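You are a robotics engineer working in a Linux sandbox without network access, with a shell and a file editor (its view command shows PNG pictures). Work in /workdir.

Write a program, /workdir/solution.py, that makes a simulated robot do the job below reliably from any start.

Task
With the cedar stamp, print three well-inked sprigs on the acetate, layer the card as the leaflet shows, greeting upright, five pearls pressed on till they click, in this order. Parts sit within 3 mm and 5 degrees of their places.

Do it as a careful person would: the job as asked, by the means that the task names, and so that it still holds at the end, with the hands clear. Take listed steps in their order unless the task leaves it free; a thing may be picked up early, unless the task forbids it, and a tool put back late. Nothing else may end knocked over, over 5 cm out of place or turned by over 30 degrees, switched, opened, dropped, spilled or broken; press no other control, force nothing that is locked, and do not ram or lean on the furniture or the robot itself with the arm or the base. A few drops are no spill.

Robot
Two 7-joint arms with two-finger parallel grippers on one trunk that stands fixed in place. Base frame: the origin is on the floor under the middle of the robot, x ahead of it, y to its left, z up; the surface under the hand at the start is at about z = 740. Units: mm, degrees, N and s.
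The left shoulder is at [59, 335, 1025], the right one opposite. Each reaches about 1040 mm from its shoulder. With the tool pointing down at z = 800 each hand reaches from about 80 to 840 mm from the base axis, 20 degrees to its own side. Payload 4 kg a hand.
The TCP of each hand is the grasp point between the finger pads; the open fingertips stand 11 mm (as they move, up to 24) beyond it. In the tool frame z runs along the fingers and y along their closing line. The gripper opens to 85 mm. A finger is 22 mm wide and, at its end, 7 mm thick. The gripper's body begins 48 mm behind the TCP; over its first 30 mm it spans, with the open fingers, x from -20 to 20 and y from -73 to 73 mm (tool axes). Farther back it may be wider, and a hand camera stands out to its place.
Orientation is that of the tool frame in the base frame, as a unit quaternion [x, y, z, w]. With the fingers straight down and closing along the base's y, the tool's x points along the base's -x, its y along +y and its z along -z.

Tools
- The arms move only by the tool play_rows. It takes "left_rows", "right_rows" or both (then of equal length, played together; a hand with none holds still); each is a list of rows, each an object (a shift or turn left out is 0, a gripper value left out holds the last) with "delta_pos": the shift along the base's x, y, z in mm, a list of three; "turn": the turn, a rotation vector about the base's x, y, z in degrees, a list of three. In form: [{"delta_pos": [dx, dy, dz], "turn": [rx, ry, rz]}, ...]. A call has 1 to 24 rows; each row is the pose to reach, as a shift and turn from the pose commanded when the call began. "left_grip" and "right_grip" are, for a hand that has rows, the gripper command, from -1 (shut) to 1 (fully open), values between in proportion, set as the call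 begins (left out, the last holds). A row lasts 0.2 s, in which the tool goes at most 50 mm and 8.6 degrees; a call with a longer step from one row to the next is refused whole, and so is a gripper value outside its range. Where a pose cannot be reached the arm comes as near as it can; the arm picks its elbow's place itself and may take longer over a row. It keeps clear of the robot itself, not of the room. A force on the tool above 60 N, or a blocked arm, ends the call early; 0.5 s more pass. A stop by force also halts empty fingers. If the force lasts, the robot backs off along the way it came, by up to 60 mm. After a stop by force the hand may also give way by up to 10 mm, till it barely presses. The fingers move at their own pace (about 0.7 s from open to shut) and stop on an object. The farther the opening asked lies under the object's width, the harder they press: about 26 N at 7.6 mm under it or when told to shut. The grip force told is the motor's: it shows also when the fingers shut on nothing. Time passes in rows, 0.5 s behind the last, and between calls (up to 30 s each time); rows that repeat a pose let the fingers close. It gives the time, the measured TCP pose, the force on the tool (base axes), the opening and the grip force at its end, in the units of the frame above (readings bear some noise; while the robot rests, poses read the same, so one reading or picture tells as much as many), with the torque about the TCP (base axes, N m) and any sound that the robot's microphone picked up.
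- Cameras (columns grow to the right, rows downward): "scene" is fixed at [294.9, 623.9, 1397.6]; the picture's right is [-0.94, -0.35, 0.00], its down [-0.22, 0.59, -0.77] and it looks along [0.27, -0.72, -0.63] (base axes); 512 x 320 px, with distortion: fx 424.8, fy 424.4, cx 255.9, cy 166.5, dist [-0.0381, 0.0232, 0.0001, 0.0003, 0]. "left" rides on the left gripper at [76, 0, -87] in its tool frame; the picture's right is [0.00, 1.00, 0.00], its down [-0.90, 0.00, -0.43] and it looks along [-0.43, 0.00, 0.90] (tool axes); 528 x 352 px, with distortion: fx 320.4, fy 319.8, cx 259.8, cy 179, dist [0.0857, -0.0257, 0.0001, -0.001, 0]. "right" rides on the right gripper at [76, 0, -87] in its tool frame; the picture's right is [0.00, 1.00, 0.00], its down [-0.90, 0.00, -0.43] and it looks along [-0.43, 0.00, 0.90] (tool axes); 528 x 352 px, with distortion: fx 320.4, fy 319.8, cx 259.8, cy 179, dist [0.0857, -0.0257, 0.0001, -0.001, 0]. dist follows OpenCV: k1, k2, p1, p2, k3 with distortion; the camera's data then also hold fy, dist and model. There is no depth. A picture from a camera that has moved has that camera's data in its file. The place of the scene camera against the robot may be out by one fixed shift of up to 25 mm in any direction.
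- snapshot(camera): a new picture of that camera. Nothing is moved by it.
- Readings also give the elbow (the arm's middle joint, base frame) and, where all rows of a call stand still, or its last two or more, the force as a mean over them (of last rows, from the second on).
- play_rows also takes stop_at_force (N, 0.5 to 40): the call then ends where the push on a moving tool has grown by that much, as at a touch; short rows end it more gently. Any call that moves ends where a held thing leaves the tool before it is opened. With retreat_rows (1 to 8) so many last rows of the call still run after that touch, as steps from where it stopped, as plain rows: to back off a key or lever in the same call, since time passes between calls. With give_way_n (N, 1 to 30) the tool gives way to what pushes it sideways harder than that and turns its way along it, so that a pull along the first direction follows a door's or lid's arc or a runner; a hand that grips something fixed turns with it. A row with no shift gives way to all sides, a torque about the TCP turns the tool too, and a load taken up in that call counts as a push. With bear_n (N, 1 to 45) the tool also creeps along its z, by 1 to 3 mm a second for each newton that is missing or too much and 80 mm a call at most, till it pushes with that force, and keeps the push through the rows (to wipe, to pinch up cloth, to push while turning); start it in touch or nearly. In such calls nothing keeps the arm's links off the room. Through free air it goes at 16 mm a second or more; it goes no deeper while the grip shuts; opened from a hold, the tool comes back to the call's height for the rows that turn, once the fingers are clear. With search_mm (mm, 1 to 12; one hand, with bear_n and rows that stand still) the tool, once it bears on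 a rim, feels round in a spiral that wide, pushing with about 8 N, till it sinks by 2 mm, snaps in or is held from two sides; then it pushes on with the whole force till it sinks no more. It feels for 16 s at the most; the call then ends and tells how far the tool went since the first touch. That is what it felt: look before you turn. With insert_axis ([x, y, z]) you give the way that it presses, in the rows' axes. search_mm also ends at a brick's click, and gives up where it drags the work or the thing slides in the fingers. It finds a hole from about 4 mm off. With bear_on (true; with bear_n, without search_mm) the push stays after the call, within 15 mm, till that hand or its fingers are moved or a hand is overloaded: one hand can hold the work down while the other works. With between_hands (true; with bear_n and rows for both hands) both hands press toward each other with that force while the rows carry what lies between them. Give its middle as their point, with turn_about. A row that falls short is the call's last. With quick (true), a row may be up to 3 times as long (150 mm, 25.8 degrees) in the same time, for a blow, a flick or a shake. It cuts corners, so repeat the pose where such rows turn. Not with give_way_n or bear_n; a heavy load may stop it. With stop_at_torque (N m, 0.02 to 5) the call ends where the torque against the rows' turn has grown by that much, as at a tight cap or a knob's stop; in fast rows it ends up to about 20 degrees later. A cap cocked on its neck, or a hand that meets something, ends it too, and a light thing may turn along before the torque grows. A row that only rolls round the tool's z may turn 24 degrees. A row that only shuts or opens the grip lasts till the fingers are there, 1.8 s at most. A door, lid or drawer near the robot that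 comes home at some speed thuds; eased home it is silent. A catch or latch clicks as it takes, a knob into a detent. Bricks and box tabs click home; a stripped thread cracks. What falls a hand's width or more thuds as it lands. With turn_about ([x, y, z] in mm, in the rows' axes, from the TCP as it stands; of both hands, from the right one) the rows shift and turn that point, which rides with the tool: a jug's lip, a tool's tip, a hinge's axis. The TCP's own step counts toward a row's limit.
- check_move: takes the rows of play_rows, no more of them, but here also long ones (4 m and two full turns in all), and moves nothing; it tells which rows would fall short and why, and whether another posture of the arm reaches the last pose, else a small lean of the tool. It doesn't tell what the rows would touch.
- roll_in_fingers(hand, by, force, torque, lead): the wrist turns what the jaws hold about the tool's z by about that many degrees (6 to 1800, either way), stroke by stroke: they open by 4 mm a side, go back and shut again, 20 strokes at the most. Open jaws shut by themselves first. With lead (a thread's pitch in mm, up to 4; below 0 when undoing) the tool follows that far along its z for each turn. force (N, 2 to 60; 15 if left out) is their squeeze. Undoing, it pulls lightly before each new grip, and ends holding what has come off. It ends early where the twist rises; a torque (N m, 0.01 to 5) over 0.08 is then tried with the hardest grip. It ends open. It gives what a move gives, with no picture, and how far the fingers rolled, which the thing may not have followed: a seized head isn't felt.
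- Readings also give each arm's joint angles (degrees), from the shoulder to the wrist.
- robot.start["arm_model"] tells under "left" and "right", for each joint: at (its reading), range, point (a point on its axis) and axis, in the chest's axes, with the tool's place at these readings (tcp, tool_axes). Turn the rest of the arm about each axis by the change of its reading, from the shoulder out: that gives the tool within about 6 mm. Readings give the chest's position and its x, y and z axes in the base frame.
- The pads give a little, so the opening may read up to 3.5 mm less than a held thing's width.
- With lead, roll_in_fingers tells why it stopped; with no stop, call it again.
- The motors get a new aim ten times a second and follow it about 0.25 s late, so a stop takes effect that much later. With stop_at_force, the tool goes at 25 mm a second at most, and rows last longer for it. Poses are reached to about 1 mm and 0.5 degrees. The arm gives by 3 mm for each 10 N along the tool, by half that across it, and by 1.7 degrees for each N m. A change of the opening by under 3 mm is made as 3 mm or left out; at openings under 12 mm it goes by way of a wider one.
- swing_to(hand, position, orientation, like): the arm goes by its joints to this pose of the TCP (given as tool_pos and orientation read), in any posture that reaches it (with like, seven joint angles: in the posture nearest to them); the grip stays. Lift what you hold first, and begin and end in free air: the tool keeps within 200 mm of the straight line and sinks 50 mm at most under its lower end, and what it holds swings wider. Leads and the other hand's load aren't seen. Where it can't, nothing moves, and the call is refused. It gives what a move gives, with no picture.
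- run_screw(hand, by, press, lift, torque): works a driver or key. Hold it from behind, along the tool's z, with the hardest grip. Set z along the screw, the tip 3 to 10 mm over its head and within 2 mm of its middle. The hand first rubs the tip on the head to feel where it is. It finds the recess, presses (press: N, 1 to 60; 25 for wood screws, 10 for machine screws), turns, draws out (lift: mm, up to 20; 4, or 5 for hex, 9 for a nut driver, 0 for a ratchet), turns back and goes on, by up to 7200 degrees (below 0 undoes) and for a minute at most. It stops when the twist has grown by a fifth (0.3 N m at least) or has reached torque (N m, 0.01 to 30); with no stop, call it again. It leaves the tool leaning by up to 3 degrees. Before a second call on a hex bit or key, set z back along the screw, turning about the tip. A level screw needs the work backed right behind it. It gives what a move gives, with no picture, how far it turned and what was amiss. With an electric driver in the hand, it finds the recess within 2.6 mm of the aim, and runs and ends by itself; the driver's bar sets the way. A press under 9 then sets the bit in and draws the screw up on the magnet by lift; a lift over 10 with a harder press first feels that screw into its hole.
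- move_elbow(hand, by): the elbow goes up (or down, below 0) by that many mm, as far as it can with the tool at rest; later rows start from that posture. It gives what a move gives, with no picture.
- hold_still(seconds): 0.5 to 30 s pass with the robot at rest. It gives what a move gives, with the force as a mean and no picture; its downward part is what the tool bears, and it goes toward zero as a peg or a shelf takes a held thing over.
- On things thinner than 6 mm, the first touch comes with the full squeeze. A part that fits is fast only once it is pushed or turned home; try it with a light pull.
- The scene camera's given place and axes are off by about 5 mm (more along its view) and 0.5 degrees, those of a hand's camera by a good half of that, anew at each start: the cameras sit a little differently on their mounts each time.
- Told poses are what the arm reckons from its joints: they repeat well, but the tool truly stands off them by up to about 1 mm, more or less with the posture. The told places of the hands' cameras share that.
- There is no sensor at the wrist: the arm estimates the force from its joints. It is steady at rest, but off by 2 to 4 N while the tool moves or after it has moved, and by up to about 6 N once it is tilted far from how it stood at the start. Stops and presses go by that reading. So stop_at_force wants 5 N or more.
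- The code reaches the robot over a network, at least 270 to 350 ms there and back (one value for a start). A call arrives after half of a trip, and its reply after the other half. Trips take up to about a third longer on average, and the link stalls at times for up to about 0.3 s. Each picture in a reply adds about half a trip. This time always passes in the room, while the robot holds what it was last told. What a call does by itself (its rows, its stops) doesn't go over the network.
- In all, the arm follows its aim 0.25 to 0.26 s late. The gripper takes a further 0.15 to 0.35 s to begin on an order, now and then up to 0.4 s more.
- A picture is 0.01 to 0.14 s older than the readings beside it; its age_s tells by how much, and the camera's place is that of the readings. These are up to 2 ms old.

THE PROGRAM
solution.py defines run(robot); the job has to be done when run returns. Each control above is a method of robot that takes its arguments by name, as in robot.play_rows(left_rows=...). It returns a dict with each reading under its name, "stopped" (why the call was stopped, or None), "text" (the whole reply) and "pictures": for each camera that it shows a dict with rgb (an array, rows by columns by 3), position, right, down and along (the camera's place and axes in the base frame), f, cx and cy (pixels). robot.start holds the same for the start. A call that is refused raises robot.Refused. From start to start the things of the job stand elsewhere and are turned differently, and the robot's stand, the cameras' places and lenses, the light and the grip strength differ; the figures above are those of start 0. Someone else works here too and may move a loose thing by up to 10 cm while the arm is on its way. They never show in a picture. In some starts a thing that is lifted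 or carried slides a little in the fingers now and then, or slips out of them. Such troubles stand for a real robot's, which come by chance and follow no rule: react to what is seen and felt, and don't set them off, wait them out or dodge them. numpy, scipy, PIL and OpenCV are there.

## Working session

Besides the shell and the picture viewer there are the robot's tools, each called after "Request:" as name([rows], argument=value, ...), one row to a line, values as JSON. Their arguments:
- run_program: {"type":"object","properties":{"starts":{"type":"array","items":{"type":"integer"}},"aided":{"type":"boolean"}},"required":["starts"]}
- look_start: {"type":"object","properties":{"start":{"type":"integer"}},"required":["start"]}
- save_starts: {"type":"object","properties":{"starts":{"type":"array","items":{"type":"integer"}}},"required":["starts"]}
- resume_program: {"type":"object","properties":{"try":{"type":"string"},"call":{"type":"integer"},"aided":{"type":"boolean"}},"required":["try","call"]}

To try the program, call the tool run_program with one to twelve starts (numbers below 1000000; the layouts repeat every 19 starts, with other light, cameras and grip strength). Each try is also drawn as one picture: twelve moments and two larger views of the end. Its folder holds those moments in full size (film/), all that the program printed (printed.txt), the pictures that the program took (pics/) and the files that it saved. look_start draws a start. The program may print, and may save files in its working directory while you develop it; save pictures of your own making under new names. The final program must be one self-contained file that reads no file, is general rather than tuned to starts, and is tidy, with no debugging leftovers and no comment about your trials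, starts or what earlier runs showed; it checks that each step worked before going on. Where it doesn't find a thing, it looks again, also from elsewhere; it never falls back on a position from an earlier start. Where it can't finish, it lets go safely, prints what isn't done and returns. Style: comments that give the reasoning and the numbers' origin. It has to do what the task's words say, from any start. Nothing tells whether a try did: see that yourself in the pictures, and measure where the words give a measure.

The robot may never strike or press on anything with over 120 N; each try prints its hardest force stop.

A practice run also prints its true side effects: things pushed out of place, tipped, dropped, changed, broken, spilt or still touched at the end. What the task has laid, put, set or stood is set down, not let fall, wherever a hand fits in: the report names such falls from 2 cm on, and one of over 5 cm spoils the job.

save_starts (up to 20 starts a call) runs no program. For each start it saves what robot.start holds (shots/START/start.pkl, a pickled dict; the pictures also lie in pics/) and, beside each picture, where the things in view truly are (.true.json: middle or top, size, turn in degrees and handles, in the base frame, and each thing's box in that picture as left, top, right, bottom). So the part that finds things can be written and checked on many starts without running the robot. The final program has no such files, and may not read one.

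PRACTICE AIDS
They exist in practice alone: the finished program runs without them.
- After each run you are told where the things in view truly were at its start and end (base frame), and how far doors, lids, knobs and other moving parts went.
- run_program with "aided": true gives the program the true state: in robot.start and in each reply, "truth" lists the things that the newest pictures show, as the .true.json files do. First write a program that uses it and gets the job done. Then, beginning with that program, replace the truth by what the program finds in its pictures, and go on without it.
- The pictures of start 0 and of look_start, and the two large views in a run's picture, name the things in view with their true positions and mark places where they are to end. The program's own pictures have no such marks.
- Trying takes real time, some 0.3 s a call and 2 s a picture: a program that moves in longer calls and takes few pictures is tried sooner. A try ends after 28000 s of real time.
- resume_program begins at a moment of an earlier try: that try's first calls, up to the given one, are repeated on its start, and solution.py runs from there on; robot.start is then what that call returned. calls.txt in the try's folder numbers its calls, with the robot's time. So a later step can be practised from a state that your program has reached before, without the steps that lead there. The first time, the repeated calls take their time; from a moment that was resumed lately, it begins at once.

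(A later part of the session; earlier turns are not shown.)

```bash
cd /workdir; ls; wc -l src/*.py; cat src/e.py | sed -n 1,420p
```

```text
build.sh
dev
pics
runs
shots
solution.py
src
src_v020
src_v029
src_v036
src_v049
src_v054
start0
summ.py
  127 src/a.py
  113 src/b.py
  503 src/c.py
  168 src/d.py
  836 src/e.py
 1747 total


# ---------------------------------------------------------------- the job

# From the leaflet, bottom layer first: x on the card, and the height of the underside.
LAYERS = [(GREEN_BAND, 52.5, 0), (RED_BAND, -46.5, 0), (WINDOW, 0, 5), (GOLD_FRAME, 0, 14),
          (HOLLY, 56, 18), (GREETING, -56, 18)]
PINS = PEGS[:2] + [(56, 0)] + PEGS[2:]  # the third is the holly's own
# The leaflet draws the sprigs at (25, +-26), turned by 127 degrees, and at (-9, 0). There the
# stamp's block would land on the window's rim; these are the nearest places that leave it
# 2 mm, and that keep the prints as far apart as drawn.
SPRIGS = [(23, 21.3, -106), (-13, 0, 0), (23, -21.3, 106)]
FILM, FELT = 1, 10                      # the film's top over the window's underside; the felt's over the tin
BOARD = 0, 0, 175, 310                  # a box round the card's middle: x, y, half x, half y
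# Such boxes and their heights for what is fixed on the board: the wall along its far edge,
# the pairs of rails that the layers lie on, and the blocks of the card's nest.
FIXTURES = [(172, 0, 5, 310, 24)]
FIXTURES += [(x, y + side * 35, half, 3, RAIL_HIGH) for side in (-1, 1)
             for x, y, half in ((122, 0, 14), (-125, 0, 14), (118, -200, 18), (40, -200, 23), (-80, -200, 70))]
FIXTURES += [(a * x, b * y, half_x, half_y, CARD_THICK) for a in (-1, 1) for b in (-1, 1)
             for x, y, half_x, half_y in ((72, 40, 4, 10), (40, 72, 10, 4))]
FINGER = (0, 7), (6, 12), (20, 15), (34, 15)  # a finger's thickness at heights over its tip
HOVER = 55                              # from this far over a grip the camera sees the whole thing
OVER_PARTS, OVER_PEGS = 26, 52          # carrying heights over the board; they allow for a slide of 6 mm
BLOCKED = 30                            # a plan's cost for a finger that has no room; more than all else
MEETING = pose(470, 0, 1000, pitch=40)  # for a hand-over: there neither wrist is near its stop
LAYER_SQUEEZE = 15                      # N; the holly band begins to buckle at about 24
# Where else to try when a hole misses its peg: rings round the aim, finer than the play.
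RETRIES = [(0, 0)] * 2 + [(radius * np.cos(angle), radius * np.sin(angle))
                          for radius, count in ((0.7, 4), (1.4, 8)) for angle in np.arange(count) * 2 * np.pi / count]
# A pearl finds its pin from 1 mm off, so these tries lie on a honeycomb of 1.2 mm. It is seen
# aslant, so most of its error lies along the hand's x, which is tried first.
PEARL_RETRIES = sorted(((1.2 * i + 0.6 * (j % 2), 1.05 * j) for i in range(-3, 4) for j in range(-2, 3)),
                       key=lambda aside: np.hypot(aside[0], 1.6 * aside[1]))[:25]


@dataclass
class Plan:
    cost: float
    arm: Arm = None
    grip: np.ndarray = None   # the hand's pose in the thing's frame
    span: float = None        # the thing's width between the fingers
    opening: float = None     # of the fingers on their way down
    goals: list = None        # the poses that the thing is to be taken to


def grips_on(shape, makeshift):
    """Yields (x, y, yaw, width, cost) for the ways to take a shape from above. A makeshift
    grip, far off the middle, will do for moving a layer but not for threading it."""
    if shape is PEARL:
        for aside, yaw in itertools.product((0, -4, 4) if makeshift else (0,), range(0, 360, 15)):
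            x, y, _ = carry(pose(yaw=yaw), (aside, 0, 0))  # the pads are wider than it, which tells beside a wall
            yield x, y, yaw, shape.width, abs(aside) / 2
    elif shape is STAMP:
        for yaw in (0, 180):
            yield 0, 0, yaw, 2 * shape.half_y, 0
            yield 0, 0, yaw + 90, 2 * shape.half_x, 1
    else:  # across a band, or across one of a frame's four rims; at the middle it hangs level
        middle = (shape.half_x + shape.window) / 2 if shape.window else 0
        alongs = (0, -9, 9, -20, 20, -32, 32, -50, 50, -62, 62)[:3 if not makeshift else 7 if shape.window else None]
        for rim, along, yaw in itertools.product(range(4 if shape.window else 1), alongs, (-90, 90)):
            x, y, _ = carry(pose(yaw=90 * rim), (middle, along, 0))
            yield x, y, yaw + 90 * rim, shape.width, (along / 16) ** 2 + rim % 2 / 2


@functools.cache
def leaning_grips(shape, tilt, makeshift):
    """All hand poses on a shape that lies at a tilt, with their spans and costs.

    The far row is out of reach with the fingers straight down, so the hand may lean. A lean
    about the closing line keeps the pads flat on the thing. A roll is a makeshift, for a layer
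    that leans on something: the pads then hold it by two opposite edges.
    """
    toppled, rough = tilt > 60, makeshift and shape.holes
    # The tips over the underside: clear of the window's rim when printing, of the top bands
    # under a pearl, and of the film. Other layers are covered over their whole edge.
    lift = 0.5 if toppled else {STAMP: 12, PEARL: 2, WINDOW: 2.3}.get(shape, -0.5)
    rolls = range(-tilt, tilt + 1, 5) if rough else (0,)
    leans = range(-40, 41, 8) if rough else range(-24, 25, 4)
    grips, spans, costs = [], [], []
    for (x, y, yaw, width, cost), lean, roll in itertools.product(grips_on(shape, makeshift), leans, rolls):
        if toppled and yaw % 180:  # a toppled pearl is taken by its flanks
            continue
        sine, cosine = abs(np.sin(np.radians(roll))), np.cos(np.radians(roll))
        span, depth = width * cosine + shape.thick * sine, (width * sine + shape.thick * cosine) / 2 - lift
        if lift > 0 or rough:  # it is the tips' lowest corner that is to be there
            depth -= 9 * abs(np.sin(np.radians(lean)))
        grip = pose(x, y, -shape.thick / 2, yaw, 0, roll) @ pose(z=-depth, pitch=lean) @ pose(z=tip_length(span))
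        grips.append(inv(ON_ITS_SIDE) @ grip if toppled else grip)
        spans.append(span)
        costs.append(cost + abs(lean) / 12 + (min(abs(lean), 28) / 14) ** 2 + np.sqrt(abs(roll)))
    return np.array(grips), np.array(spans), np.array(costs)


@functools.cache
def pushing_poses():
    """Hand poses, and their costs, that put the shut fingers' leading corner 1.2 mm over the
    origin, to push along x. The hand leans forwards only, so that this corner is the lowest."""
    ways = list(itertools.product((0, -4, 4, -8, 8), range(0, 25, 4), (0, 180)))
    return (np.array([pose(0, y, 1.2, 0, lean) @ pose(-9, 0, tip_length(0), yaw) for y, lean, yaw in ways]),
            np.array([abs(y) / 4 + lean / 8 for y, lean, _ in ways]))


def finger_points(hands, openings):
    """For each hand pose, points through both fingers; too close for a peg to pass between."""
    x, side, out, up = np.array([(x, side, share * thick, height) for x in np.linspace(-10, 10, 5) for side in (-1, 1)
                                 for share in (0, 0.5, 1) for height, thick in FINGER]).T
    openings = np.reshape(openings, (-1, 1))
    points = np.stack(np.broadcast_arrays(x, side * (openings / 2 + out), up - tip_length(openings)), -1)
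    return points @ hands[:, :3, :3].transpose(0, 2, 1) + hands[:, None, :3, 3]


def any_turn(frame, after=np.eye(4)):
    """Choices of goals for a pearl, whose turn does not matter."""
    return [[frame @ pose(yaw=yaw) @ after] for yaw in range(0, 360, 15)]


class Job:
    def __init__(self, robot):
        self.arms, self.refused = [Arm(robot, "left"), Arm(robot, "right")], robot.Refused
        self.card = Thing(CARD, pose(620, 0, 740 + BOARD_THICK + CARD_THICK))  # only where to look first
        self.board = shifted(self.card.frame, z=-CARD_THICK)  # its top, under the card's nest
        self.things = [self.card]
        self.strength = None  # the hardest squeeze, known from the first grip on the stamp
        self.snags = []       # where fingertips have come down on something
        self.label = None     # the picture on the held stamp
        self.first_hold = None
        self.to_do = ["the sprigs"] + [f"the {shape.name}" for shape, *_ in LAYERS] + ["the pearls"]

    def run(self):
        self.get_bearings()
        self.print_sprigs()
        self.done()
        seats = {}
        for shape, x, level in LAYERS:
            seats[shape] = self.lay(shape, x, level)
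            self.done()
        self.set_pearls(seats[HOLLY])
        self.done()

    def done(self):
        print("done:", self.to_do.pop(0))

    # ---- looking

    def over_board(self, height):
        return self.board[2, 3] + height

    def floor(self, points, others=()):
        """The height, under points, of the table, the board and these things on them."""
        heights = self.over_board(np.where(in_box(carry(inv(self.board), points), *BOARD), 0, -BOARD_THICK))
        for other in others:
            local, top = carry(inv(levelled(other.footing)), points), other.footing[2, 3]
            if other.shape is WINDOW:
                heights = np.maximum(heights, (top - WINDOW.thick + FILM) * in_box(local, 0, 0, 50, 50))
            heights = np.maximum(heights, (top + FELT * (other.shape is PAD)) * other.shape.face(local))
        return heights

    def others(self, thing):
        return [other for other in self.things if other.known and other is not thing]

    def spare_place(self, thing):
        """Where to lay a thing down for a better grip. Once the window is on the card, the board
        is flat and free where that lay; before, there is only the thing's own place, if any."""
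        window = self.thing(WINDOW)
        if f"the {WINDOW.name}" in self.to_do:
            return thing.home
        return levelled(window.home, self.floor(window.home[:3, 3]) + thing.shape.thick)

    def thing(self, shape):
        return next(thing for thing in self.things if thing.shape is shape)

    def pearls(self):
        return [thing for thing in self.things if thing.shape is PEARL]

    def take_over(self, arm):
        """One arm works at a time; the other waits at its side."""
        for other in self.arms:
            if other is not arm:
                other.park()

    def view_from(self, arm, station):
        self.take_over(arm)
        arm.travel(station, self.over_board(100), 85)
        return arm.look()

    def get_bearings(self):
        for arm in self.arms:
            arm.unfold()
        views = []
        for arm in self.arms:  # two pictures of each half of the table
            pair = [self.view_from(arm, pose(620, arm.side * 200, 980, arm.side * 90)),
                    self.view_from(arm, pose(640, arm.side * 150, 980, 180, 10))]
            arm.camera.learn_wood(pair)
            views += pair
        if not any(self.spot(self.card, picture) for picture in views[::-1]):
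            self.search(self.card)
        for arm in self.arms[::-1]:
            self.calibrate_on_card(arm)
        for shape in [STAMP, PAD] + [layer[0] for layer in LAYERS] + [PEARL] * len(PINS):
            thing = Thing(shape, self.board)
            self.things.append(thing)
            if not any(self.spot(thing, picture) for picture in views):
                with contextlib.suppress(Trouble):  # it may come into view once others are gone
                    self.search(thing)

    def calibrate_on_card(self, arm):
        """The cameras sit several mm off their told places. Four views of the pegs give that
        error, a touch gives the card's height, and the pictures give its printed notes."""
        for height in (100, 115):
            pictures, fits = [], []
            self.board = levelled(self.card.frame, self.over_board(0))
            for yaw in (270, 180, 90, 30):
                picture = self.view_from(arm, self.board @ pose(z=CARD_THICK + height, yaw=arm.side * yaw) @ pose(8))
                for fit in itertools.islice(recognise(picture, self.card, self.floor), 1):
                    pictures.append(picture)
                    fits.append(fit)
            if len(fits) < 3:
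                self.search(self.card)
                continue
            over = levelled(fits[-1].frame) @ pose(z=tip_length(0), yaw=arm.side * 90)
            arm.move(shifted(over, z=45), opening=0)
            arm.move(shifted(over, z=18))  # along its view a camera may be out by 10 mm and more
            if arm.lower(shifted(over, z=-26)):
                raise Trouble("the card is not where it was seen")
            top = arm.pose[2, 3] - tip_length(0)
            arm.rise(70, 25)
            card = calibrate(pictures, fits, top)
            if card.match > 0.75:
                self.card.frame, self.board = card.frame, shifted(card.frame, z=-CARD_THICK)
                frames = [fit_outline([picture], CARD, card.frame, [1, 1, 1, 0.1, 0.1, 1], (2, 1.5, 1)).frame
                          for picture in pictures]
                arm.camera.notes = Pattern.learn(pictures, frames, 58, 62, 11)
                return
        raise Trouble(f"the {arm.name} camera cannot make out the card's pegs")

    def spot(self, thing, picture, seen=0.6):
        """Updates a thing's pose from a picture; False if the picture does not show it."""
        unmoved = thing.known and not thing.toppled and refine([picture], thing.shape, thing.frame, seen, thing.fallen)
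        floor = functools.partial(self.floor, others=self.others(thing) if thing.fallen else ())
        fits = [unmoved] if unmoved else recognise(picture, thing, floor, seen)
        fits = (fit for fit in fits if self.may_be(thing, picture, fit))
        if thing.shape is PEARL:  # they are all alike
            fits = sorted(fits, key=lambda fit: gap(fit.frame, thing.frame)[0])
        for fit in fits:
            thing.frame, thing.known = fit.frame, True
            if thing.fallen and thing.shape.holes:  # one picture tells its distance poorly, but the floor limits that
                feet = carry(fit.frame, corners(thing.shape.half_x, thing.shape.half_y, -thing.shape.thick))
                thing.frame = picture.at_height(fit.frame, fit.frame[2, 3] + max(0, *(self.floor(feet) - feet[:, 2])))
            return True
        return False

    def may_be(self, thing, picture, fit):
        """It must not be another of its kind, nor drawn on the leaflet, which stands from 40 mm
        behind the board. A blank band, or a poor likeness of a pearl, counts only near where one fell."""
        others = [other.frame for other in self.others(thing) if other.shape is thing.shape]
        vague = thing.shape is BLANK or thing.shape is PEARL and fit.match < 0.72
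        return (all(gap(picture.at_height(fit.frame, other[2, 3]), other)[0] > 14 for other in others)
                and (thing is self.card or (inv(self.board) @ fit.frame)[0, 3] < BOARD[2] + 40)
                and not (vague and gap(fit.frame, thing.frame)[0] > 150))

    def look_closer(self, thing, pictures):
        """One picture leaves a thing's height unsure by 4 mm; two from different heights tell it."""
        if thing.shape.holes:
            fit = fit_outline(pictures, thing.shape, thing.frame, [4, 4, 5, 4, 4, 2], (3, 1.5, 1, 1))
            fit = fit if fit.match > 0.65 else None
        else:
            fit = refine(pictures if thing.fallen else pictures[-1:], thing.shape, thing.frame, 0.2, thing.fallen)
        thing.known = bool(fit)
        if fit:
            thing.frame = levelled(fit.frame) if tilt_of(fit.frame) < 1.5 else fit.frame
        return thing.known

    def search(self, thing):
        """Looks along the table, first near where a thing was last, then from the other side."""
        thing.known = False
        x, middle, z = self.board[:3, 3] + (0, 0, 180)
        for turn in (90, 270):
            for y in sorted(middle + np.arange(-440, 441, 110), key=lambda y: abs(y - thing.frame[1, 3])):
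                arm = self.arms[int(y < 0)]
                station = pose(x, y, z, arm.side * turn)
                if np.isfinite(arm.strain(station)) and self.spot(thing, self.view_from(arm, station)):
                    return
        raise Lost(f"the {thing.shape.name} is nowhere to be seen")

    def view_of(self, thing):
        """A close picture from right over a thing, which is measured in it."""
        for _ in range(3):
            stations = [(arm, shifted(pose(yaw=arm.side * yaw), *thing.frame[:3, 3] + 75 * UP))
                        for arm in self.arms for yaw in (90, 180)]
            arm, station = min(stations, key=lambda choice: choice[0].posture(choice[1])[0])
            expected, picture = thing.frame, self.view_from(arm, station)
            if not self.spot(thing, picture, 0.45):
                self.search(thing)
            elif gap(expected, thing.frame)[0] < 15:
                return picture
        raise Trouble(f"the {thing.shape.name} cannot be seen from close by")

    def track_card(self, picture):
        """The card has 1 mm of play in its nest, so its notes are read anew before each step.
        If they show further off, the board has been nudged, and all on it has gone along."""
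        expected, fits = levelled(self.card.frame), []
        for x, y, _ in sorted(grid(28, 28, 4).reshape(-1, 3), key=norm):
            fits.append(picture.camera.notes.fit([picture], shifted(expected, x, y), [2, 2, 1, 0.1, 0.1, 1]))
            if fits[-1].match > 0.25:  # one stave matches only a fifth of the next
                break
        fit = max(fits, key=lambda fit: fit.seen)
        if fit.seen <= 0.06:
            return False
        if gap(expected, fit.frame)[0] > 4:
            nudge = levelled(fit.frame, expected[2, 3]) @ inv(expected)
            self.board = nudge @ self.board
            for thing in self.things:
                thing.frame = nudge @ thing.frame
        self.card.frame = fit.frame
        return True

    def measure_hold(self, arm, picture):
        """Updates the held thing's pose in the hand; False if it cannot be made out."""
        shape, fits = arm.held.shape, []
        # The pads leave it free to slide along x and z and to turn about y.
        middle = pose(z=3 - tip_length(arm.opening))
        for x, z, pitch in itertools.product((0, -6, 6), (0, -5), (0, -7, 7, -15, 15)):
            guess = picture.hand @ middle @ pose(x, 0, z, 0, pitch) @ inv(middle) @ arm.hold
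            if shape is STAMP:
                fit = self.label.fit([picture], guess, [3, 1, 3, 1, 3, 2])
            elif shape is PEARL:
                fit = fit_outline([picture], shape, guess, [2, 2, 0.7, 0.3, 0.3, 0.1], (3, 1.5, 1))
            else:  # one picture tells its height worse than the two before the grip did
                fit = fit_outline([picture], replace(shape, half_x=shape.half_x - shape.squash / 2), guess,
                                  [4, 3, 0.3, 2, 3, 3], (4, 2, 1, 1), inv(arm.hold) @ middle)
            if fit.seen > 0.2 and fit.match > 0.6:  # a slide has to be borne out clearly
                fits.append((fit.match - 0.15 * bool(x or z or pitch), fit.frame))
                if fits[-1][0] > 0.7:
                    break
        if fits:
            arm.hold = inv(picture.hand) @ max(fits, key=lambda scored: scored[0])[1]
        return bool(fits)

    # ---- taking and putting down

    def plan(self, thing, choices, makeshift=False):
        """The best arm and grip for a thing. Each choice is a list of poses to take it to."""
        grips, spans, costs = leaning_grips(thing.shape, 5 * round(tilt_of(thing.frame) / 5), makeshift)
        frame = thing.frame if tilt_of(thing.frame) > 4 else levelled(thing.frame)
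        hands = frame @ grips
        # A roll must bring the hand nearer to upright, or one tip would stay above the edge.
        costs = np.where(abs(hands[:, 2, 1]) < abs(grips[:, :2, 1] @ frame[2, :2]) + 0.02, costs, np.inf)
        # The fingers come down 6 mm off its sides, or 2.5 mm where there is no room for that.
        openings, skyline = np.array([spans + 12, spans + 5]), self.skyline(thing)
        crowding = np.array([self.crowding(skyline, hands, opening) + rank for rank, opening in enumerate(openings)])
        best = Plan(np.inf)
        for arm in self.arms:
            taking = costs + crowding.min(0) + np.maximum(arm.strain(hands), arm.strain(shifted(hands, z=HOVER)))
            for goals in choices:
                total = taking + sum(arm.strain(shifted(goal @ grips, z=25)) for goal in goals)
                if thing.shape is PEARL and not thing.toppled:  # with the camera over the card, to read its notes
                    eyes = goals[0] @ grips @ arm.camera.on_hand
                    total = total + norm(eyes[:, :2, 3] - self.card.frame[:2, 3], axis=1) / 60
                k = total.argmin()
                if total[k] < best.cost:
                    best = Plan(total[k], arm, grips[k], spans[k], openings[crowding[:, k].argmin(), k], goals)
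        return best

    def skyline(self, thing):
        """Returns a function that gives the height of all but this thing under points near it."""
        half, middle = 180, thing.frame[:3, 3]
        points = grid(half, half, 1) + middle
        on_board, on_card = carry(inv(self.board), points), carry(inv(self.card.frame), points)
        heights = self.floor(points, self.others(thing))
        for *box, height in FIXTURES:
            heights = np.maximum(heights, self.over_board(height) * in_box(on_board, *box))
        for x, y in PEGS:
            heights[in_box(on_card, x, y, PEG_RADIUS, PEG_RADIUS)] = self.over_board(CARD_THICK + PIN_TOP)
        heights = cv2.dilate(heights, np.ones((4, 4)), anchor=(1, 1))  # 1.5 mm to spare

        def under(places):
            cells = (places - middle + half).astype(int).clip(0, 2 * half)
            return heights[cells[..., 0], cells[..., 1]]

        return under

    def crowding(self, skyline, hands, openings):
        """Costs, by hand pose, for fingers that would come down on something else."""
        fingers = finger_points(hands, openings)
        under = skyline(fingers)
        # Tips may go a little under a layer that lies on rails, or on the board itself.
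        blocked = (fingers[..., 2] < under - 3) & (under > self.over_board(1))
        snagged = sum((norm((fingers - snag)[..., :2], axis=2) < 3).any(1) for snag in self.snags)
        return BLOCKED * (blocked.any(1) + blocked.mean(1)) + 3 * snagged

    def push_clear(self, thing, limit):
        """Pushes a hemmed-in thing by one edge, with shut fingers, to where they fit round it.
        Returns False if it has no free way, or if that would cost more than a limit."""
        shape, skyline = thing.shape, self.skyline(thing)
        sole = carry(thing.frame, grid(shape.half_x - 3, shape.half_y - 3, 1.5, -shape.thick))
        aslant = abs(thing.frame[2, 0]) > 0.3  # a band that lies so is pushed by an end, along its lower edge
        if aslant:
            sole = sole[sole[..., 2] < sole[..., 2].mean()]
        support, bottom = skyline(sole).max(), sole[..., 2].min()
        if abs(bottom - support) > 6:  # it leans on something, or hangs on a peg
            return False
        origin = shifted(thing.frame, z=support - bottom) if aslant else levelled(thing.frame, support + shape.thick)
        best, (pushers, costs) = Plan(limit), pushing_poses()
        for side, length in itertools.product((1, 3) if aslant else range(4), (25, 55, 85)):
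            foot = levelled(origin, support) @ pose(yaw=90 * side) @ pose(-(shape.half_x, shape.half_y)[side % 2] - 6)
            steps = [pose(*(step * foot[:3, 0])) for step in range(0, length + 6, 5)]
            thing.frame = goal = steps[-2] @ origin
            highest = max(skyline(carry(step, sole)).max() for step in steps)
            if highest > support or self.floor(goal[:3, 3]) < min(support, self.over_board(0)):
                continue
            pushing = (costs + self.plan(thing, [[goal]], True).cost + length / 40
                       + np.max([self.crowding(skyline, step @ foot @ pushers, 0) for step in steps], 0))
            for arm in self.arms:
                total = pushing + arm.strain(shifted(foot @ pushers, z=HOVER)) + arm.strain(steps[-1] @ foot @ pushers)
                if total.min() < best.cost:
                    start = foot @ pushers[total.argmin()]
                    best = Plan(total.min(), arm, goals=[start, steps[-1] @ start, goal])
        thing.frame = origin
        if best.arm:
```

```bash
cd /workdir; sed -n 420,836p src/e.py
```

```text
        if best.arm:
            arm, (start, end, thing.frame) = best.arm, best.goals
            self.take_over(arm)
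            arm.travel(shifted(start, z=30), self.over_board(80), 0)
            arm.lower(start, 1.5)
            arm.settle(start, tolerance=1.5)
            arm.lower(end, 3, 12)
            arm.rise(HOVER)
        return bool(best.arm)

    def flatten(self, band, plan):
        """A band that is propped against pegs would rear up in a grip. When its upper edge is
        pressed down instead, its foot slides away and it comes to lie flat."""
        arm, shape, slope = plan.arm, band.shape, band.frame[2, 0]
        along = carry(plan.grip, (0, 0, -tip_length(plan.span)))[1]  # there no peg is in the way
        edge = carry(band.frame, (np.copysign(shape.half_x, slope), along, -shape.thick / 2))
        touch = shifted(arm.pose, *(edge - carry(arm.pose, (0, 0, -tip_length(0)))))
        arm.move(shifted(touch, z=40), opening=0)
        arm.lower(shifted(touch, z=CARD_THICK - shape.width * abs(slope)), 2)
        arm.rise(HOVER)
        band.known = False

    def pick(self, thing, aims):
        """Takes a thing and lifts it a little. Returns the plan that it went by.

        aims() gives lists of choices for the thing as it lies. All but the first are detours,
        worth taking only to get round a blocked grip or the end of the arm's reach.
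        """
        shape = thing.shape
        for attempt in range(12):
            if not thing.known:
                self.search(thing)
            plans = [self.plan(thing, choices, rank > 0) for rank, choices in enumerate(aims())]
            plan = plans[np.argmin([plan.cost + 8 * rank for rank, plan in enumerate(plans)])]
            if not plan.arm:
                raise Trouble(f"the {shape.name} lies out of reach")
            arm, expected = plan.arm, thing.frame
            self.take_over(arm)
            arm.travel(shifted(expected @ plan.grip, z=HOVER), self.over_board(80), plan.opening)
            pictures = [arm.look()]
            thing.known = self.spot(thing, pictures[0], 0.45)
            if not thing.known or (np.array(gap(expected, thing.frame)) > (10, 25 if thing.toppled else 10)).any():
                continue
            if plan.cost > BLOCKED / 2 and shape is not PEARL and self.push_clear(thing, min(plan.cost, BLOCKED)):
                continue
            if shape.holes and shape is not BLANK and tilt_of(thing.frame) > 35 and attempt < 5:
                self.flatten(thing, plan)
                continue
            free = arm.lower(shifted(thing.frame @ plan.grip, z=min(shape.thick + 12, 20)), 3)
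            if free and self.look_closer(thing, pictures + [arm.look()]) and self.close_on(thing, plan):
                arm.rise(12, 4)
                return plan
            if thing.known:
                tips = [(0, side * (plan.opening / 2 + 4), -tip_length(plan.opening)) for side in (-1, 1)]
                self.snags.extend(carry(thing.frame @ plan.grip, tips))
            arm.rise(HOVER)
        raise Trouble(f"the {shape.name} could not be gripped")

    def close_on(self, thing, plan):
        """The last 18 mm down, and the grip. False if the fingers meet something, or miss."""
        shape, arm, target = thing.shape, plan.arm, thing.frame @ plan.grip
        tips = carry(target, corners(9, plan.span / 2, -tip_length(plan.span)))
        target = shifted(target, z=max(0, *(self.floor(tips) + 0.5 - tips[:, 2])))
        if not arm.settle(shifted(target, z=min(shape.thick + 6, 18)), tolerance=0.8):
            return False
        arm.lower(target, 1.5)
        if arm.pose[2, 3] - target[2, 3] > 2:  # a tip may stand on a rail, but not on the thing
            return False
        if not arm.take(plan.span, LAYER_SQUEEZE / self.strength if shape.holes else 1):
            arm.grip(plan.opening)
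            return False
        arm.held, arm.hold = thing, inv(arm.pose) @ thing.frame
        thing.home = thing.frame if thing.home is None else thing.home
        self.strength = self.strength or arm.squeeze
        return True

    def bring(self, arm, frame, clearance):
        """Carries the held thing to a pose, with its underside that far over the board."""
        target = frame @ inv(arm.hold)
        arm.travel(target, target[2, 3] + self.over_board(clearance) + arm.held.shape.thick - frame[2, 3])

    def put_down(self, arm, frame, clearance=OVER_PEGS):
        """Feels for the floor from 14 mm up, as the thing may have slid down in the fingers."""
        thing = arm.held
        self.bring(arm, shifted(frame, z=14), clearance)
        arm.lower(shifted(frame @ inv(arm.hold), z=-9))
        arm.let_go(12)
        arm.rise(HOVER)
        thing.frame = frame

    def give_up(self):
        """Sets down whatever is held, right where it is, and takes the hands away."""
        for arm in self.arms:
            with contextlib.suppress(Trouble, self.refused):
                if arm.held:
                    arm.lower(shifted(arm.pose, z=-70), 2)
                    arm.let_go()
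                    arm.rise(HOVER)
            with contextlib.suppress(self.refused):
                arm.park()

    # ---- printing

    def print_sprigs(self):
        places = [pose(x, y, FILM - WINDOW.thick, yaw) for x, y, yaw in SPRIGS]
        for _ in range(2):
            self.stamp_at([place @ pose(z=STAMP.thick) for place in places])
            picture = self.view_of(self.thing(WINDOW))
            places = [place for place in places if not shows_print(picture, self.thing(WINDOW).frame @ place)]
            if not places:
                return
        raise Trouble("the stamp leaves no print")

    def stamp_at(self, places):
        """Inks the stamp afresh for each place on the window, prints there, and puts it back."""
        stamp, window, pad = self.thing(STAMP), self.thing(WINDOW), self.thing(PAD)

        def aims():
            home = [stamp.frame if stamp.home is None else stamp.home]
            sprigs = [] if stamp.fallen else [window.frame @ place for place in places]
            return [[home + sprigs], [home + sprigs[:1]]]

        for _ in range(10):
            for thing in (window, pad):
                if not thing.known:
                    self.search(thing)
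            try:
                arm = self.pick(stamp, aims).arm
                # After a fall it may sit askew in the fingers, so it is first put back.
                if not stamp.fallen and self.learn_label(arm):
                    while places and self.ink(arm, pad) and self.press_sprig(arm, window, places[0]):
                        places.pop(0)
                self.put_down(arm, stamp.home, OVER_PARTS)
                stamp.fallen = False
                if not places:
                    return
            except Dropped as trouble:
                print(trouble)
        raise Trouble("the stamp could not be brought to print")

    def learn_label(self, arm):
        """Measures the stamp in the hand, and keeps its top's picture to notice any sliding."""
        picture = arm.look()
        fit = refine([picture], STAMP, picture.hand @ arm.hold)
        if fit:
            arm.hold = self.first_hold = inv(picture.hand) @ fit.frame
            self.label = Pattern.learn([picture], [fit.frame], 18, 14, 9)
        return bool(fit)

    def aim_stamp(self, arm, thing, place):
        """Brings the stamp to 6 mm over a pose on a thing, looking there and on the way. Returns
        the hand's pose at contact, or None if the thing is gone or the stamp has slid too far."""
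        def contact(height=0):
            return shifted(thing.frame @ place @ inv(arm.hold), z=height)

        for _ in range(4):
            if not np.isfinite(arm.strain(contact())):
                return None
            self.bring(arm, shifted(thing.frame @ place, z=16), OVER_PARTS)
            moved = self.look_past_stamp(arm, thing)
            if moved < 8 and arm.settle(contact(6), tolerance=0.6):
                moved = self.look_past_stamp(arm, thing)
                if moved < 2:
                    return contact()
            if np.isinf(moved):
                return None
        return None

    def look_past_stamp(self, arm, thing):
        """Measures the held stamp and the thing under it. Returns how far that lies from where
        it was taken to be (mm or degrees); infinitely far if either is not as it should be."""
        expected, picture = thing.frame, arm.look()
        if not self.measure_hold(arm, picture) or max(gap(self.first_hold, arm.hold)) > 3.5:
            return np.inf
        picture.hide(carry(picture.hand @ arm.hold, corners(21, 19, 0, -STAMP.thick)))
        thing.known = self.spot(thing, picture, 0.3)
        return max(gap(expected, thing.frame)) if thing.known else np.inf

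    def ink(self, arm, pad):
        """Ink builds up dab by dab; four at 14 N fill the die without blotting it."""
        top = FELT + STAMP.thick
        turns = [pose(z=top, yaw=yaw) for yaw in (0, 90, 180, 270)]
        place = min(turns, key=lambda place: arm.strain(pad.frame @ place @ inv(arm.hold))
                    + abs(arm.coordinates(pad.frame @ place @ inv(arm.hold))[5] - arm.coordinates(arm.pose)[5]) / 180)
        contact = self.aim_stamp(arm, pad, place)
        if contact is None:
            return False
        for along in (-9, -3, 3, 9):
            dab = shifted(contact, *(along * pad.frame[:3, 1]))
            arm.move(shifted(dab, z=5))
            if arm.lower(shifted(dab, z=-9)) or arm.pose[2, 3] - dab[2, 3] > 4:
                pad.known = False
                return False
            arm.bear(min(14, 0.6 * self.strength), 1.6)
            arm.rise(10, 7)
        return True

    def press_sprig(self, arm, window, place):
        """One print: 16 N for 4 s is firm, yet under the 22 N that slide the stamp in the fingers."""
        for inward in (0, 0.08):
            contact = self.aim_stamp(arm, window, shifted(place, *(-inward * place[:2, 3])))
            if contact is None:
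                return False
            arm.settle(shifted(contact, z=6), tolerance=0.6)
            if arm.lower(shifted(contact, z=-9)):
                break
            if arm.pose[2, 3] - contact[2, 3] < 2:  # on the rim, the block would stand 3 mm higher
                arm.bear(min(16, 0.65 * self.strength), 4.8)
                arm.rise(22, 4)
                return True
        window.known = False
        return False

    # ---- layers

    def lay(self, shape, x, level):
        """Puts a layer on its pegs. Returns its pose on the card, as both show in one picture."""
        thing, place = self.thing(shape), pose(x, 0, level + shape.thick)

        def aims():
            spare, tilt = self.spare_place(thing), tilt_of(thing.frame)
            leans = (0, -tilt, tilt) if tilt > 15 else (0,)  # held by two edges, it is let go aslant
            ways = [] if spare is None else itertools.product((0, 180), leans)
            return [[[self.card.frame @ place]], [[spare @ pose(yaw=yaw, pitch=lean)] for yaw, lean in ways]]

        for _ in range(8):
            try:
                plan = self.pick(thing, aims)
                arm, goal, origin = plan.arm, plan.goals[0], thing.frame
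                if gap(goal, self.card.frame @ place)[0] > 20:
                    self.put_down(arm, goal)
                elif not self.thread(arm, x, level):
                    self.put_down(arm, origin, OVER_PEGS + 30)  # a frame that has tipped hangs that much lower
                else:
                    arm.let_go()
                    if self.is_seated(arm, thing, place):
                        return inv(self.card.frame) @ thing.frame
                    thing.fallen = True
            except Dropped as trouble:
                print(trouble)
            except Lost:
                if not (thing.fallen and shape.marks):
                    raise
                with contextlib.suppress(Dropped):
                    self.turn_over(thing)
        raise Trouble(f"the {shape.name} does not go down on its pegs")

    def turn_over(self, band):
        """A band that has landed face down is held up between the arms. The other hand takes
        it from the other side, a finger's width further along, and lays it down face up."""
        blank = Thing(BLANK, band.frame, fallen=True)
        giver = self.pick(blank, lambda: [[], [[]]]).arm
        taker = next(arm for arm in self.arms if arm is not giver)
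        lean = np.degrees(np.arctan(giver.hold[2, 1] / giver.hold[0, 1]))  # of the band in the fingers
        giver.rise(120, 25)
        giver.travel(MEETING @ pose(yaw=giver.side * 90, pitch=90 + lean), 0)
        face = giver.pose @ giver.hold @ pose(z=-BLANK.thick, pitch=180)
        along = carry(inv(giver.hold), (0, 0, -tip_length(giver.opening)))[1]
        target = MEETING @ pose(yaw=taker.side * 90, pitch=90)
        target[:3, 3] = carry(face, (0, along - np.copysign(36, along), -BLANK.thick / 2))
        # The tips go 10 mm past its middle, which allows for a slant and for both arms' errors.
        target = target @ pose(z=tip_length(BLANK.width) - 10)
        taker.travel(target @ pose(z=60), 0, BLANK.width + 24)
        taker.lower(target, 3)
        if taker.take(giver.opening, LAYER_SQUEEZE / self.strength):
            taker.held, taker.hold = band, inv(taker.pose) @ face
            holder, idle = taker, giver
        else:
            holder, idle = giver, taker
        idle.held = None
        idle.grip(BLANK.width + 24)
        idle.move(idle.pose @ pose(z=60))
        idle.park()
        gone = self.thing(WINDOW if holder.side > 0 else GOLD_FRAME)  # its place, on that arm's side, is free by now
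        hand = levelled(gone.home) @ pose(z=tip_length(BLANK.width) - gone.shape.thick, yaw=holder.side * 90)
        self.put_down(holder, hand @ pose(-holder.hold[0, 3]) @ holder.hold)
        band.frame = (band if holder is taker else blank).frame

    def thread(self, arm, x, level):
        """Lowers the held layer over its pegs. A hole that is more than its play off catches on
        the peg's shoulder; the layer is then lifted, measured again and tried a little aside."""
        shape = arm.held.shape

        def at(z, aside=(0, 0)):
            return self.card.frame @ pose(x + aside[0], aside[1], z + shape.thick)

        def height():
            return (inv(self.card.frame) @ arm.pose @ arm.hold)[2, 3] - shape.thick

        self.bring(arm, at(PIN_TOP + 6), OVER_PEGS)
        for aside in RETRIES:
            picture = arm.look()
            if not (self.measure_hold(arm, picture) and self.track_card(picture)):
                return False
            to_hand, holes = inv(arm.hold), carry(arm.hold, [(*hole, 0) for hole in shape.holes])
            arm.settle(at(PIN_TOP + 4, aside) @ to_hand, holes, 1)
            if arm.lower(at(SHOULDER + 2.5, aside) @ to_hand):
                arm.settle(at(SHOULDER + 2.5, aside) @ to_hand, holes)
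                arm.lower(at(SHOULDER - 4, aside) @ to_hand, 0.8)
                if height() < SHOULDER - 2 and self.hangs_level(arm):
                    arm.lower(shifted(arm.pose, z=level - 2 - height()))
                    if height() < level + 10:  # a fingertip may land first; the pegs guide the rest
                        return True
            arm.rise(PIN_TOP + 6 - height(), 3)
        return False

    def hangs_level(self, arm):
        """A layer that catches at one end tips in the fingers before the arm feels it."""
        self.measure_hold(arm, arm.look())
        return np.ptp(carry(arm.pose @ arm.hold, [(*hole, 0) for hole in arm.held.shape.holes])[:, 2]) < 2.8

    def is_seated(self, arm, thing, place):
        """Looks twice on the way up. The task allows 3 mm; no corner may be off by more than 2.5."""
        pictures = []
        for _ in range(2):
            arm.rise(HOVER / 2)
            pictures.append(arm.look())
        self.track_card(pictures[-1])
        goal = thing.frame = self.card.frame @ place
        points = corners(thing.shape.half_x, 56, 0)
        return self.look_closer(thing, pictures) and abs(carry(thing.frame, points) - carry(goal, points)).max() < 2.5

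    # ---- pearls

    def set_pearls(self, holly):
        """Presses a pearl onto each peg, and one onto the pin of the holly band, whose pose on the card is given."""
        pearls = self.pearls()
        # The pin that is hardest to reach comes first, and gets the handiest pearl.
        places = [pose(*((x, y) if y else holly[:2, 3]), SHOULDER + PEARL_HIGH)
                  for x, y in sorted(PINS, key=lambda pin: (-pin[0], pin[1]))]
        for place in places:
            choices = any_turn(self.card.frame @ place)
            pearl = min(pearls, key=lambda thing: (not thing.known, self.plan(thing, choices).cost))
            pearls.remove(pearl)
            try:
                self.set_pearl(pearl, place)
            except Trouble as trouble:
                print(trouble)
                self.give_up()
        # A last look, from high enough to leave the hand well clear of the card.
        picture = self.view_from(self.arms[1], self.board @ pose(z=170, yaw=-90))
        missing = sum(colour_share(picture, PEARL, carry(self.card.frame @ place, grid(4, 4, 1, -PEARL_RADIUS))) < 0.4
                      for place in places)
        if missing:
            raise Trouble(f"{missing} of the pearls are not on")

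    def set_pearl(self, pearl, place):
        spare = self.spare_place(pearl)

        def aims():
            if not pearl.toppled:
                return [any_turn(self.card.frame @ place), any_turn(spare)]
            # Let go within 30 degrees of upright, it rights itself. Else it is laid handier first.
            return [any_turn(spare, pose(pitch=-tilt)) for tilt in (15, 30)] + [any_turn(spare, ON_ITS_SIDE)]

        for _ in range(10):
            try:
                plan = self.pick(pearl, aims)
                arm, goal = plan.arm, plan.goals[0]
                if gap(goal, spare)[0] > 20:
                    origin = pearl.frame
                    if self.press_pearl(arm, place @ pose(yaw=yaw_of(goal) - yaw_of(self.card.frame))):
                        arm.let_go()
                        arm.rise(HOVER)
                        pearl.frame = self.card.frame @ place
                        return
                    goal = origin
                self.put_down(arm, goal)
                pearl.known, pearl.fallen = False, True
            except Dropped as trouble:
                print(trouble)
        raise Trouble("a pearl does not click onto its pin")

    def press_pearl(self, arm, place):
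        """A pearl slides freely over its pin and clicks at 6 to 10 N. Off centre it stands on
        the pin's tip, 8 mm higher; it is then tried a little aside."""
        rise = PIN_TOP - SHOULDER

        def hand_at(height, aside=(0, 0)):
            hand = self.card.frame @ pose(z=height) @ place @ inv(arm.hold)
            return shifted(hand, *carry(pose(yaw=yaw_of(hand)), (*aside, 0)))

        self.bring(arm, self.card.frame @ pose(z=rise + 12) @ place, OVER_PEGS)
        for aside in PEARL_RETRIES:
            if abs(arm.opening - PEARL.width) > 1.2:  # it has slid down to its dome, or sits askew
                return False
            picture = arm.look()
            self.measure_hold(arm, picture)
            self.track_card(picture)
            arm.settle(hand_at(rise + 6, aside), [arm.hold[:3, 3]])
            arm.heard = ""
            arm.lower(hand_at(-2, aside), 0.8)
            height = arm.pose[2, 3] - hand_at(0)[2, 3]
            if height < rise / 2 and self.clicks(arm):
                return True
            arm.rise(hand_at(rise + 8)[2, 3] - arm.pose[2, 3], 4)
            if not rise / 2 <= height <= rise + 2.5:  # it is not held as it was thought to be
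                return False
        return False

    @staticmethod
    def clicks(arm):
        """Presses ever harder until the pearl is heard to snap on; the arm gives 0.5 mm for each N."""
        for force in (13, 19, 26):
            arm.lower(shifted(arm.pose, z=-force * 0.8), force / 22, force)
            if "snap" in arm.heard or "click" in arm.heard:
                return True
        return False


def run(robot):
    job = Job(robot)
    try:
        job.run()
    except (Trouble, robot.Refused) as trouble:
        print(f"{trouble}; not done: {', '.join(job.to_do)}")
        job.give_up()
```

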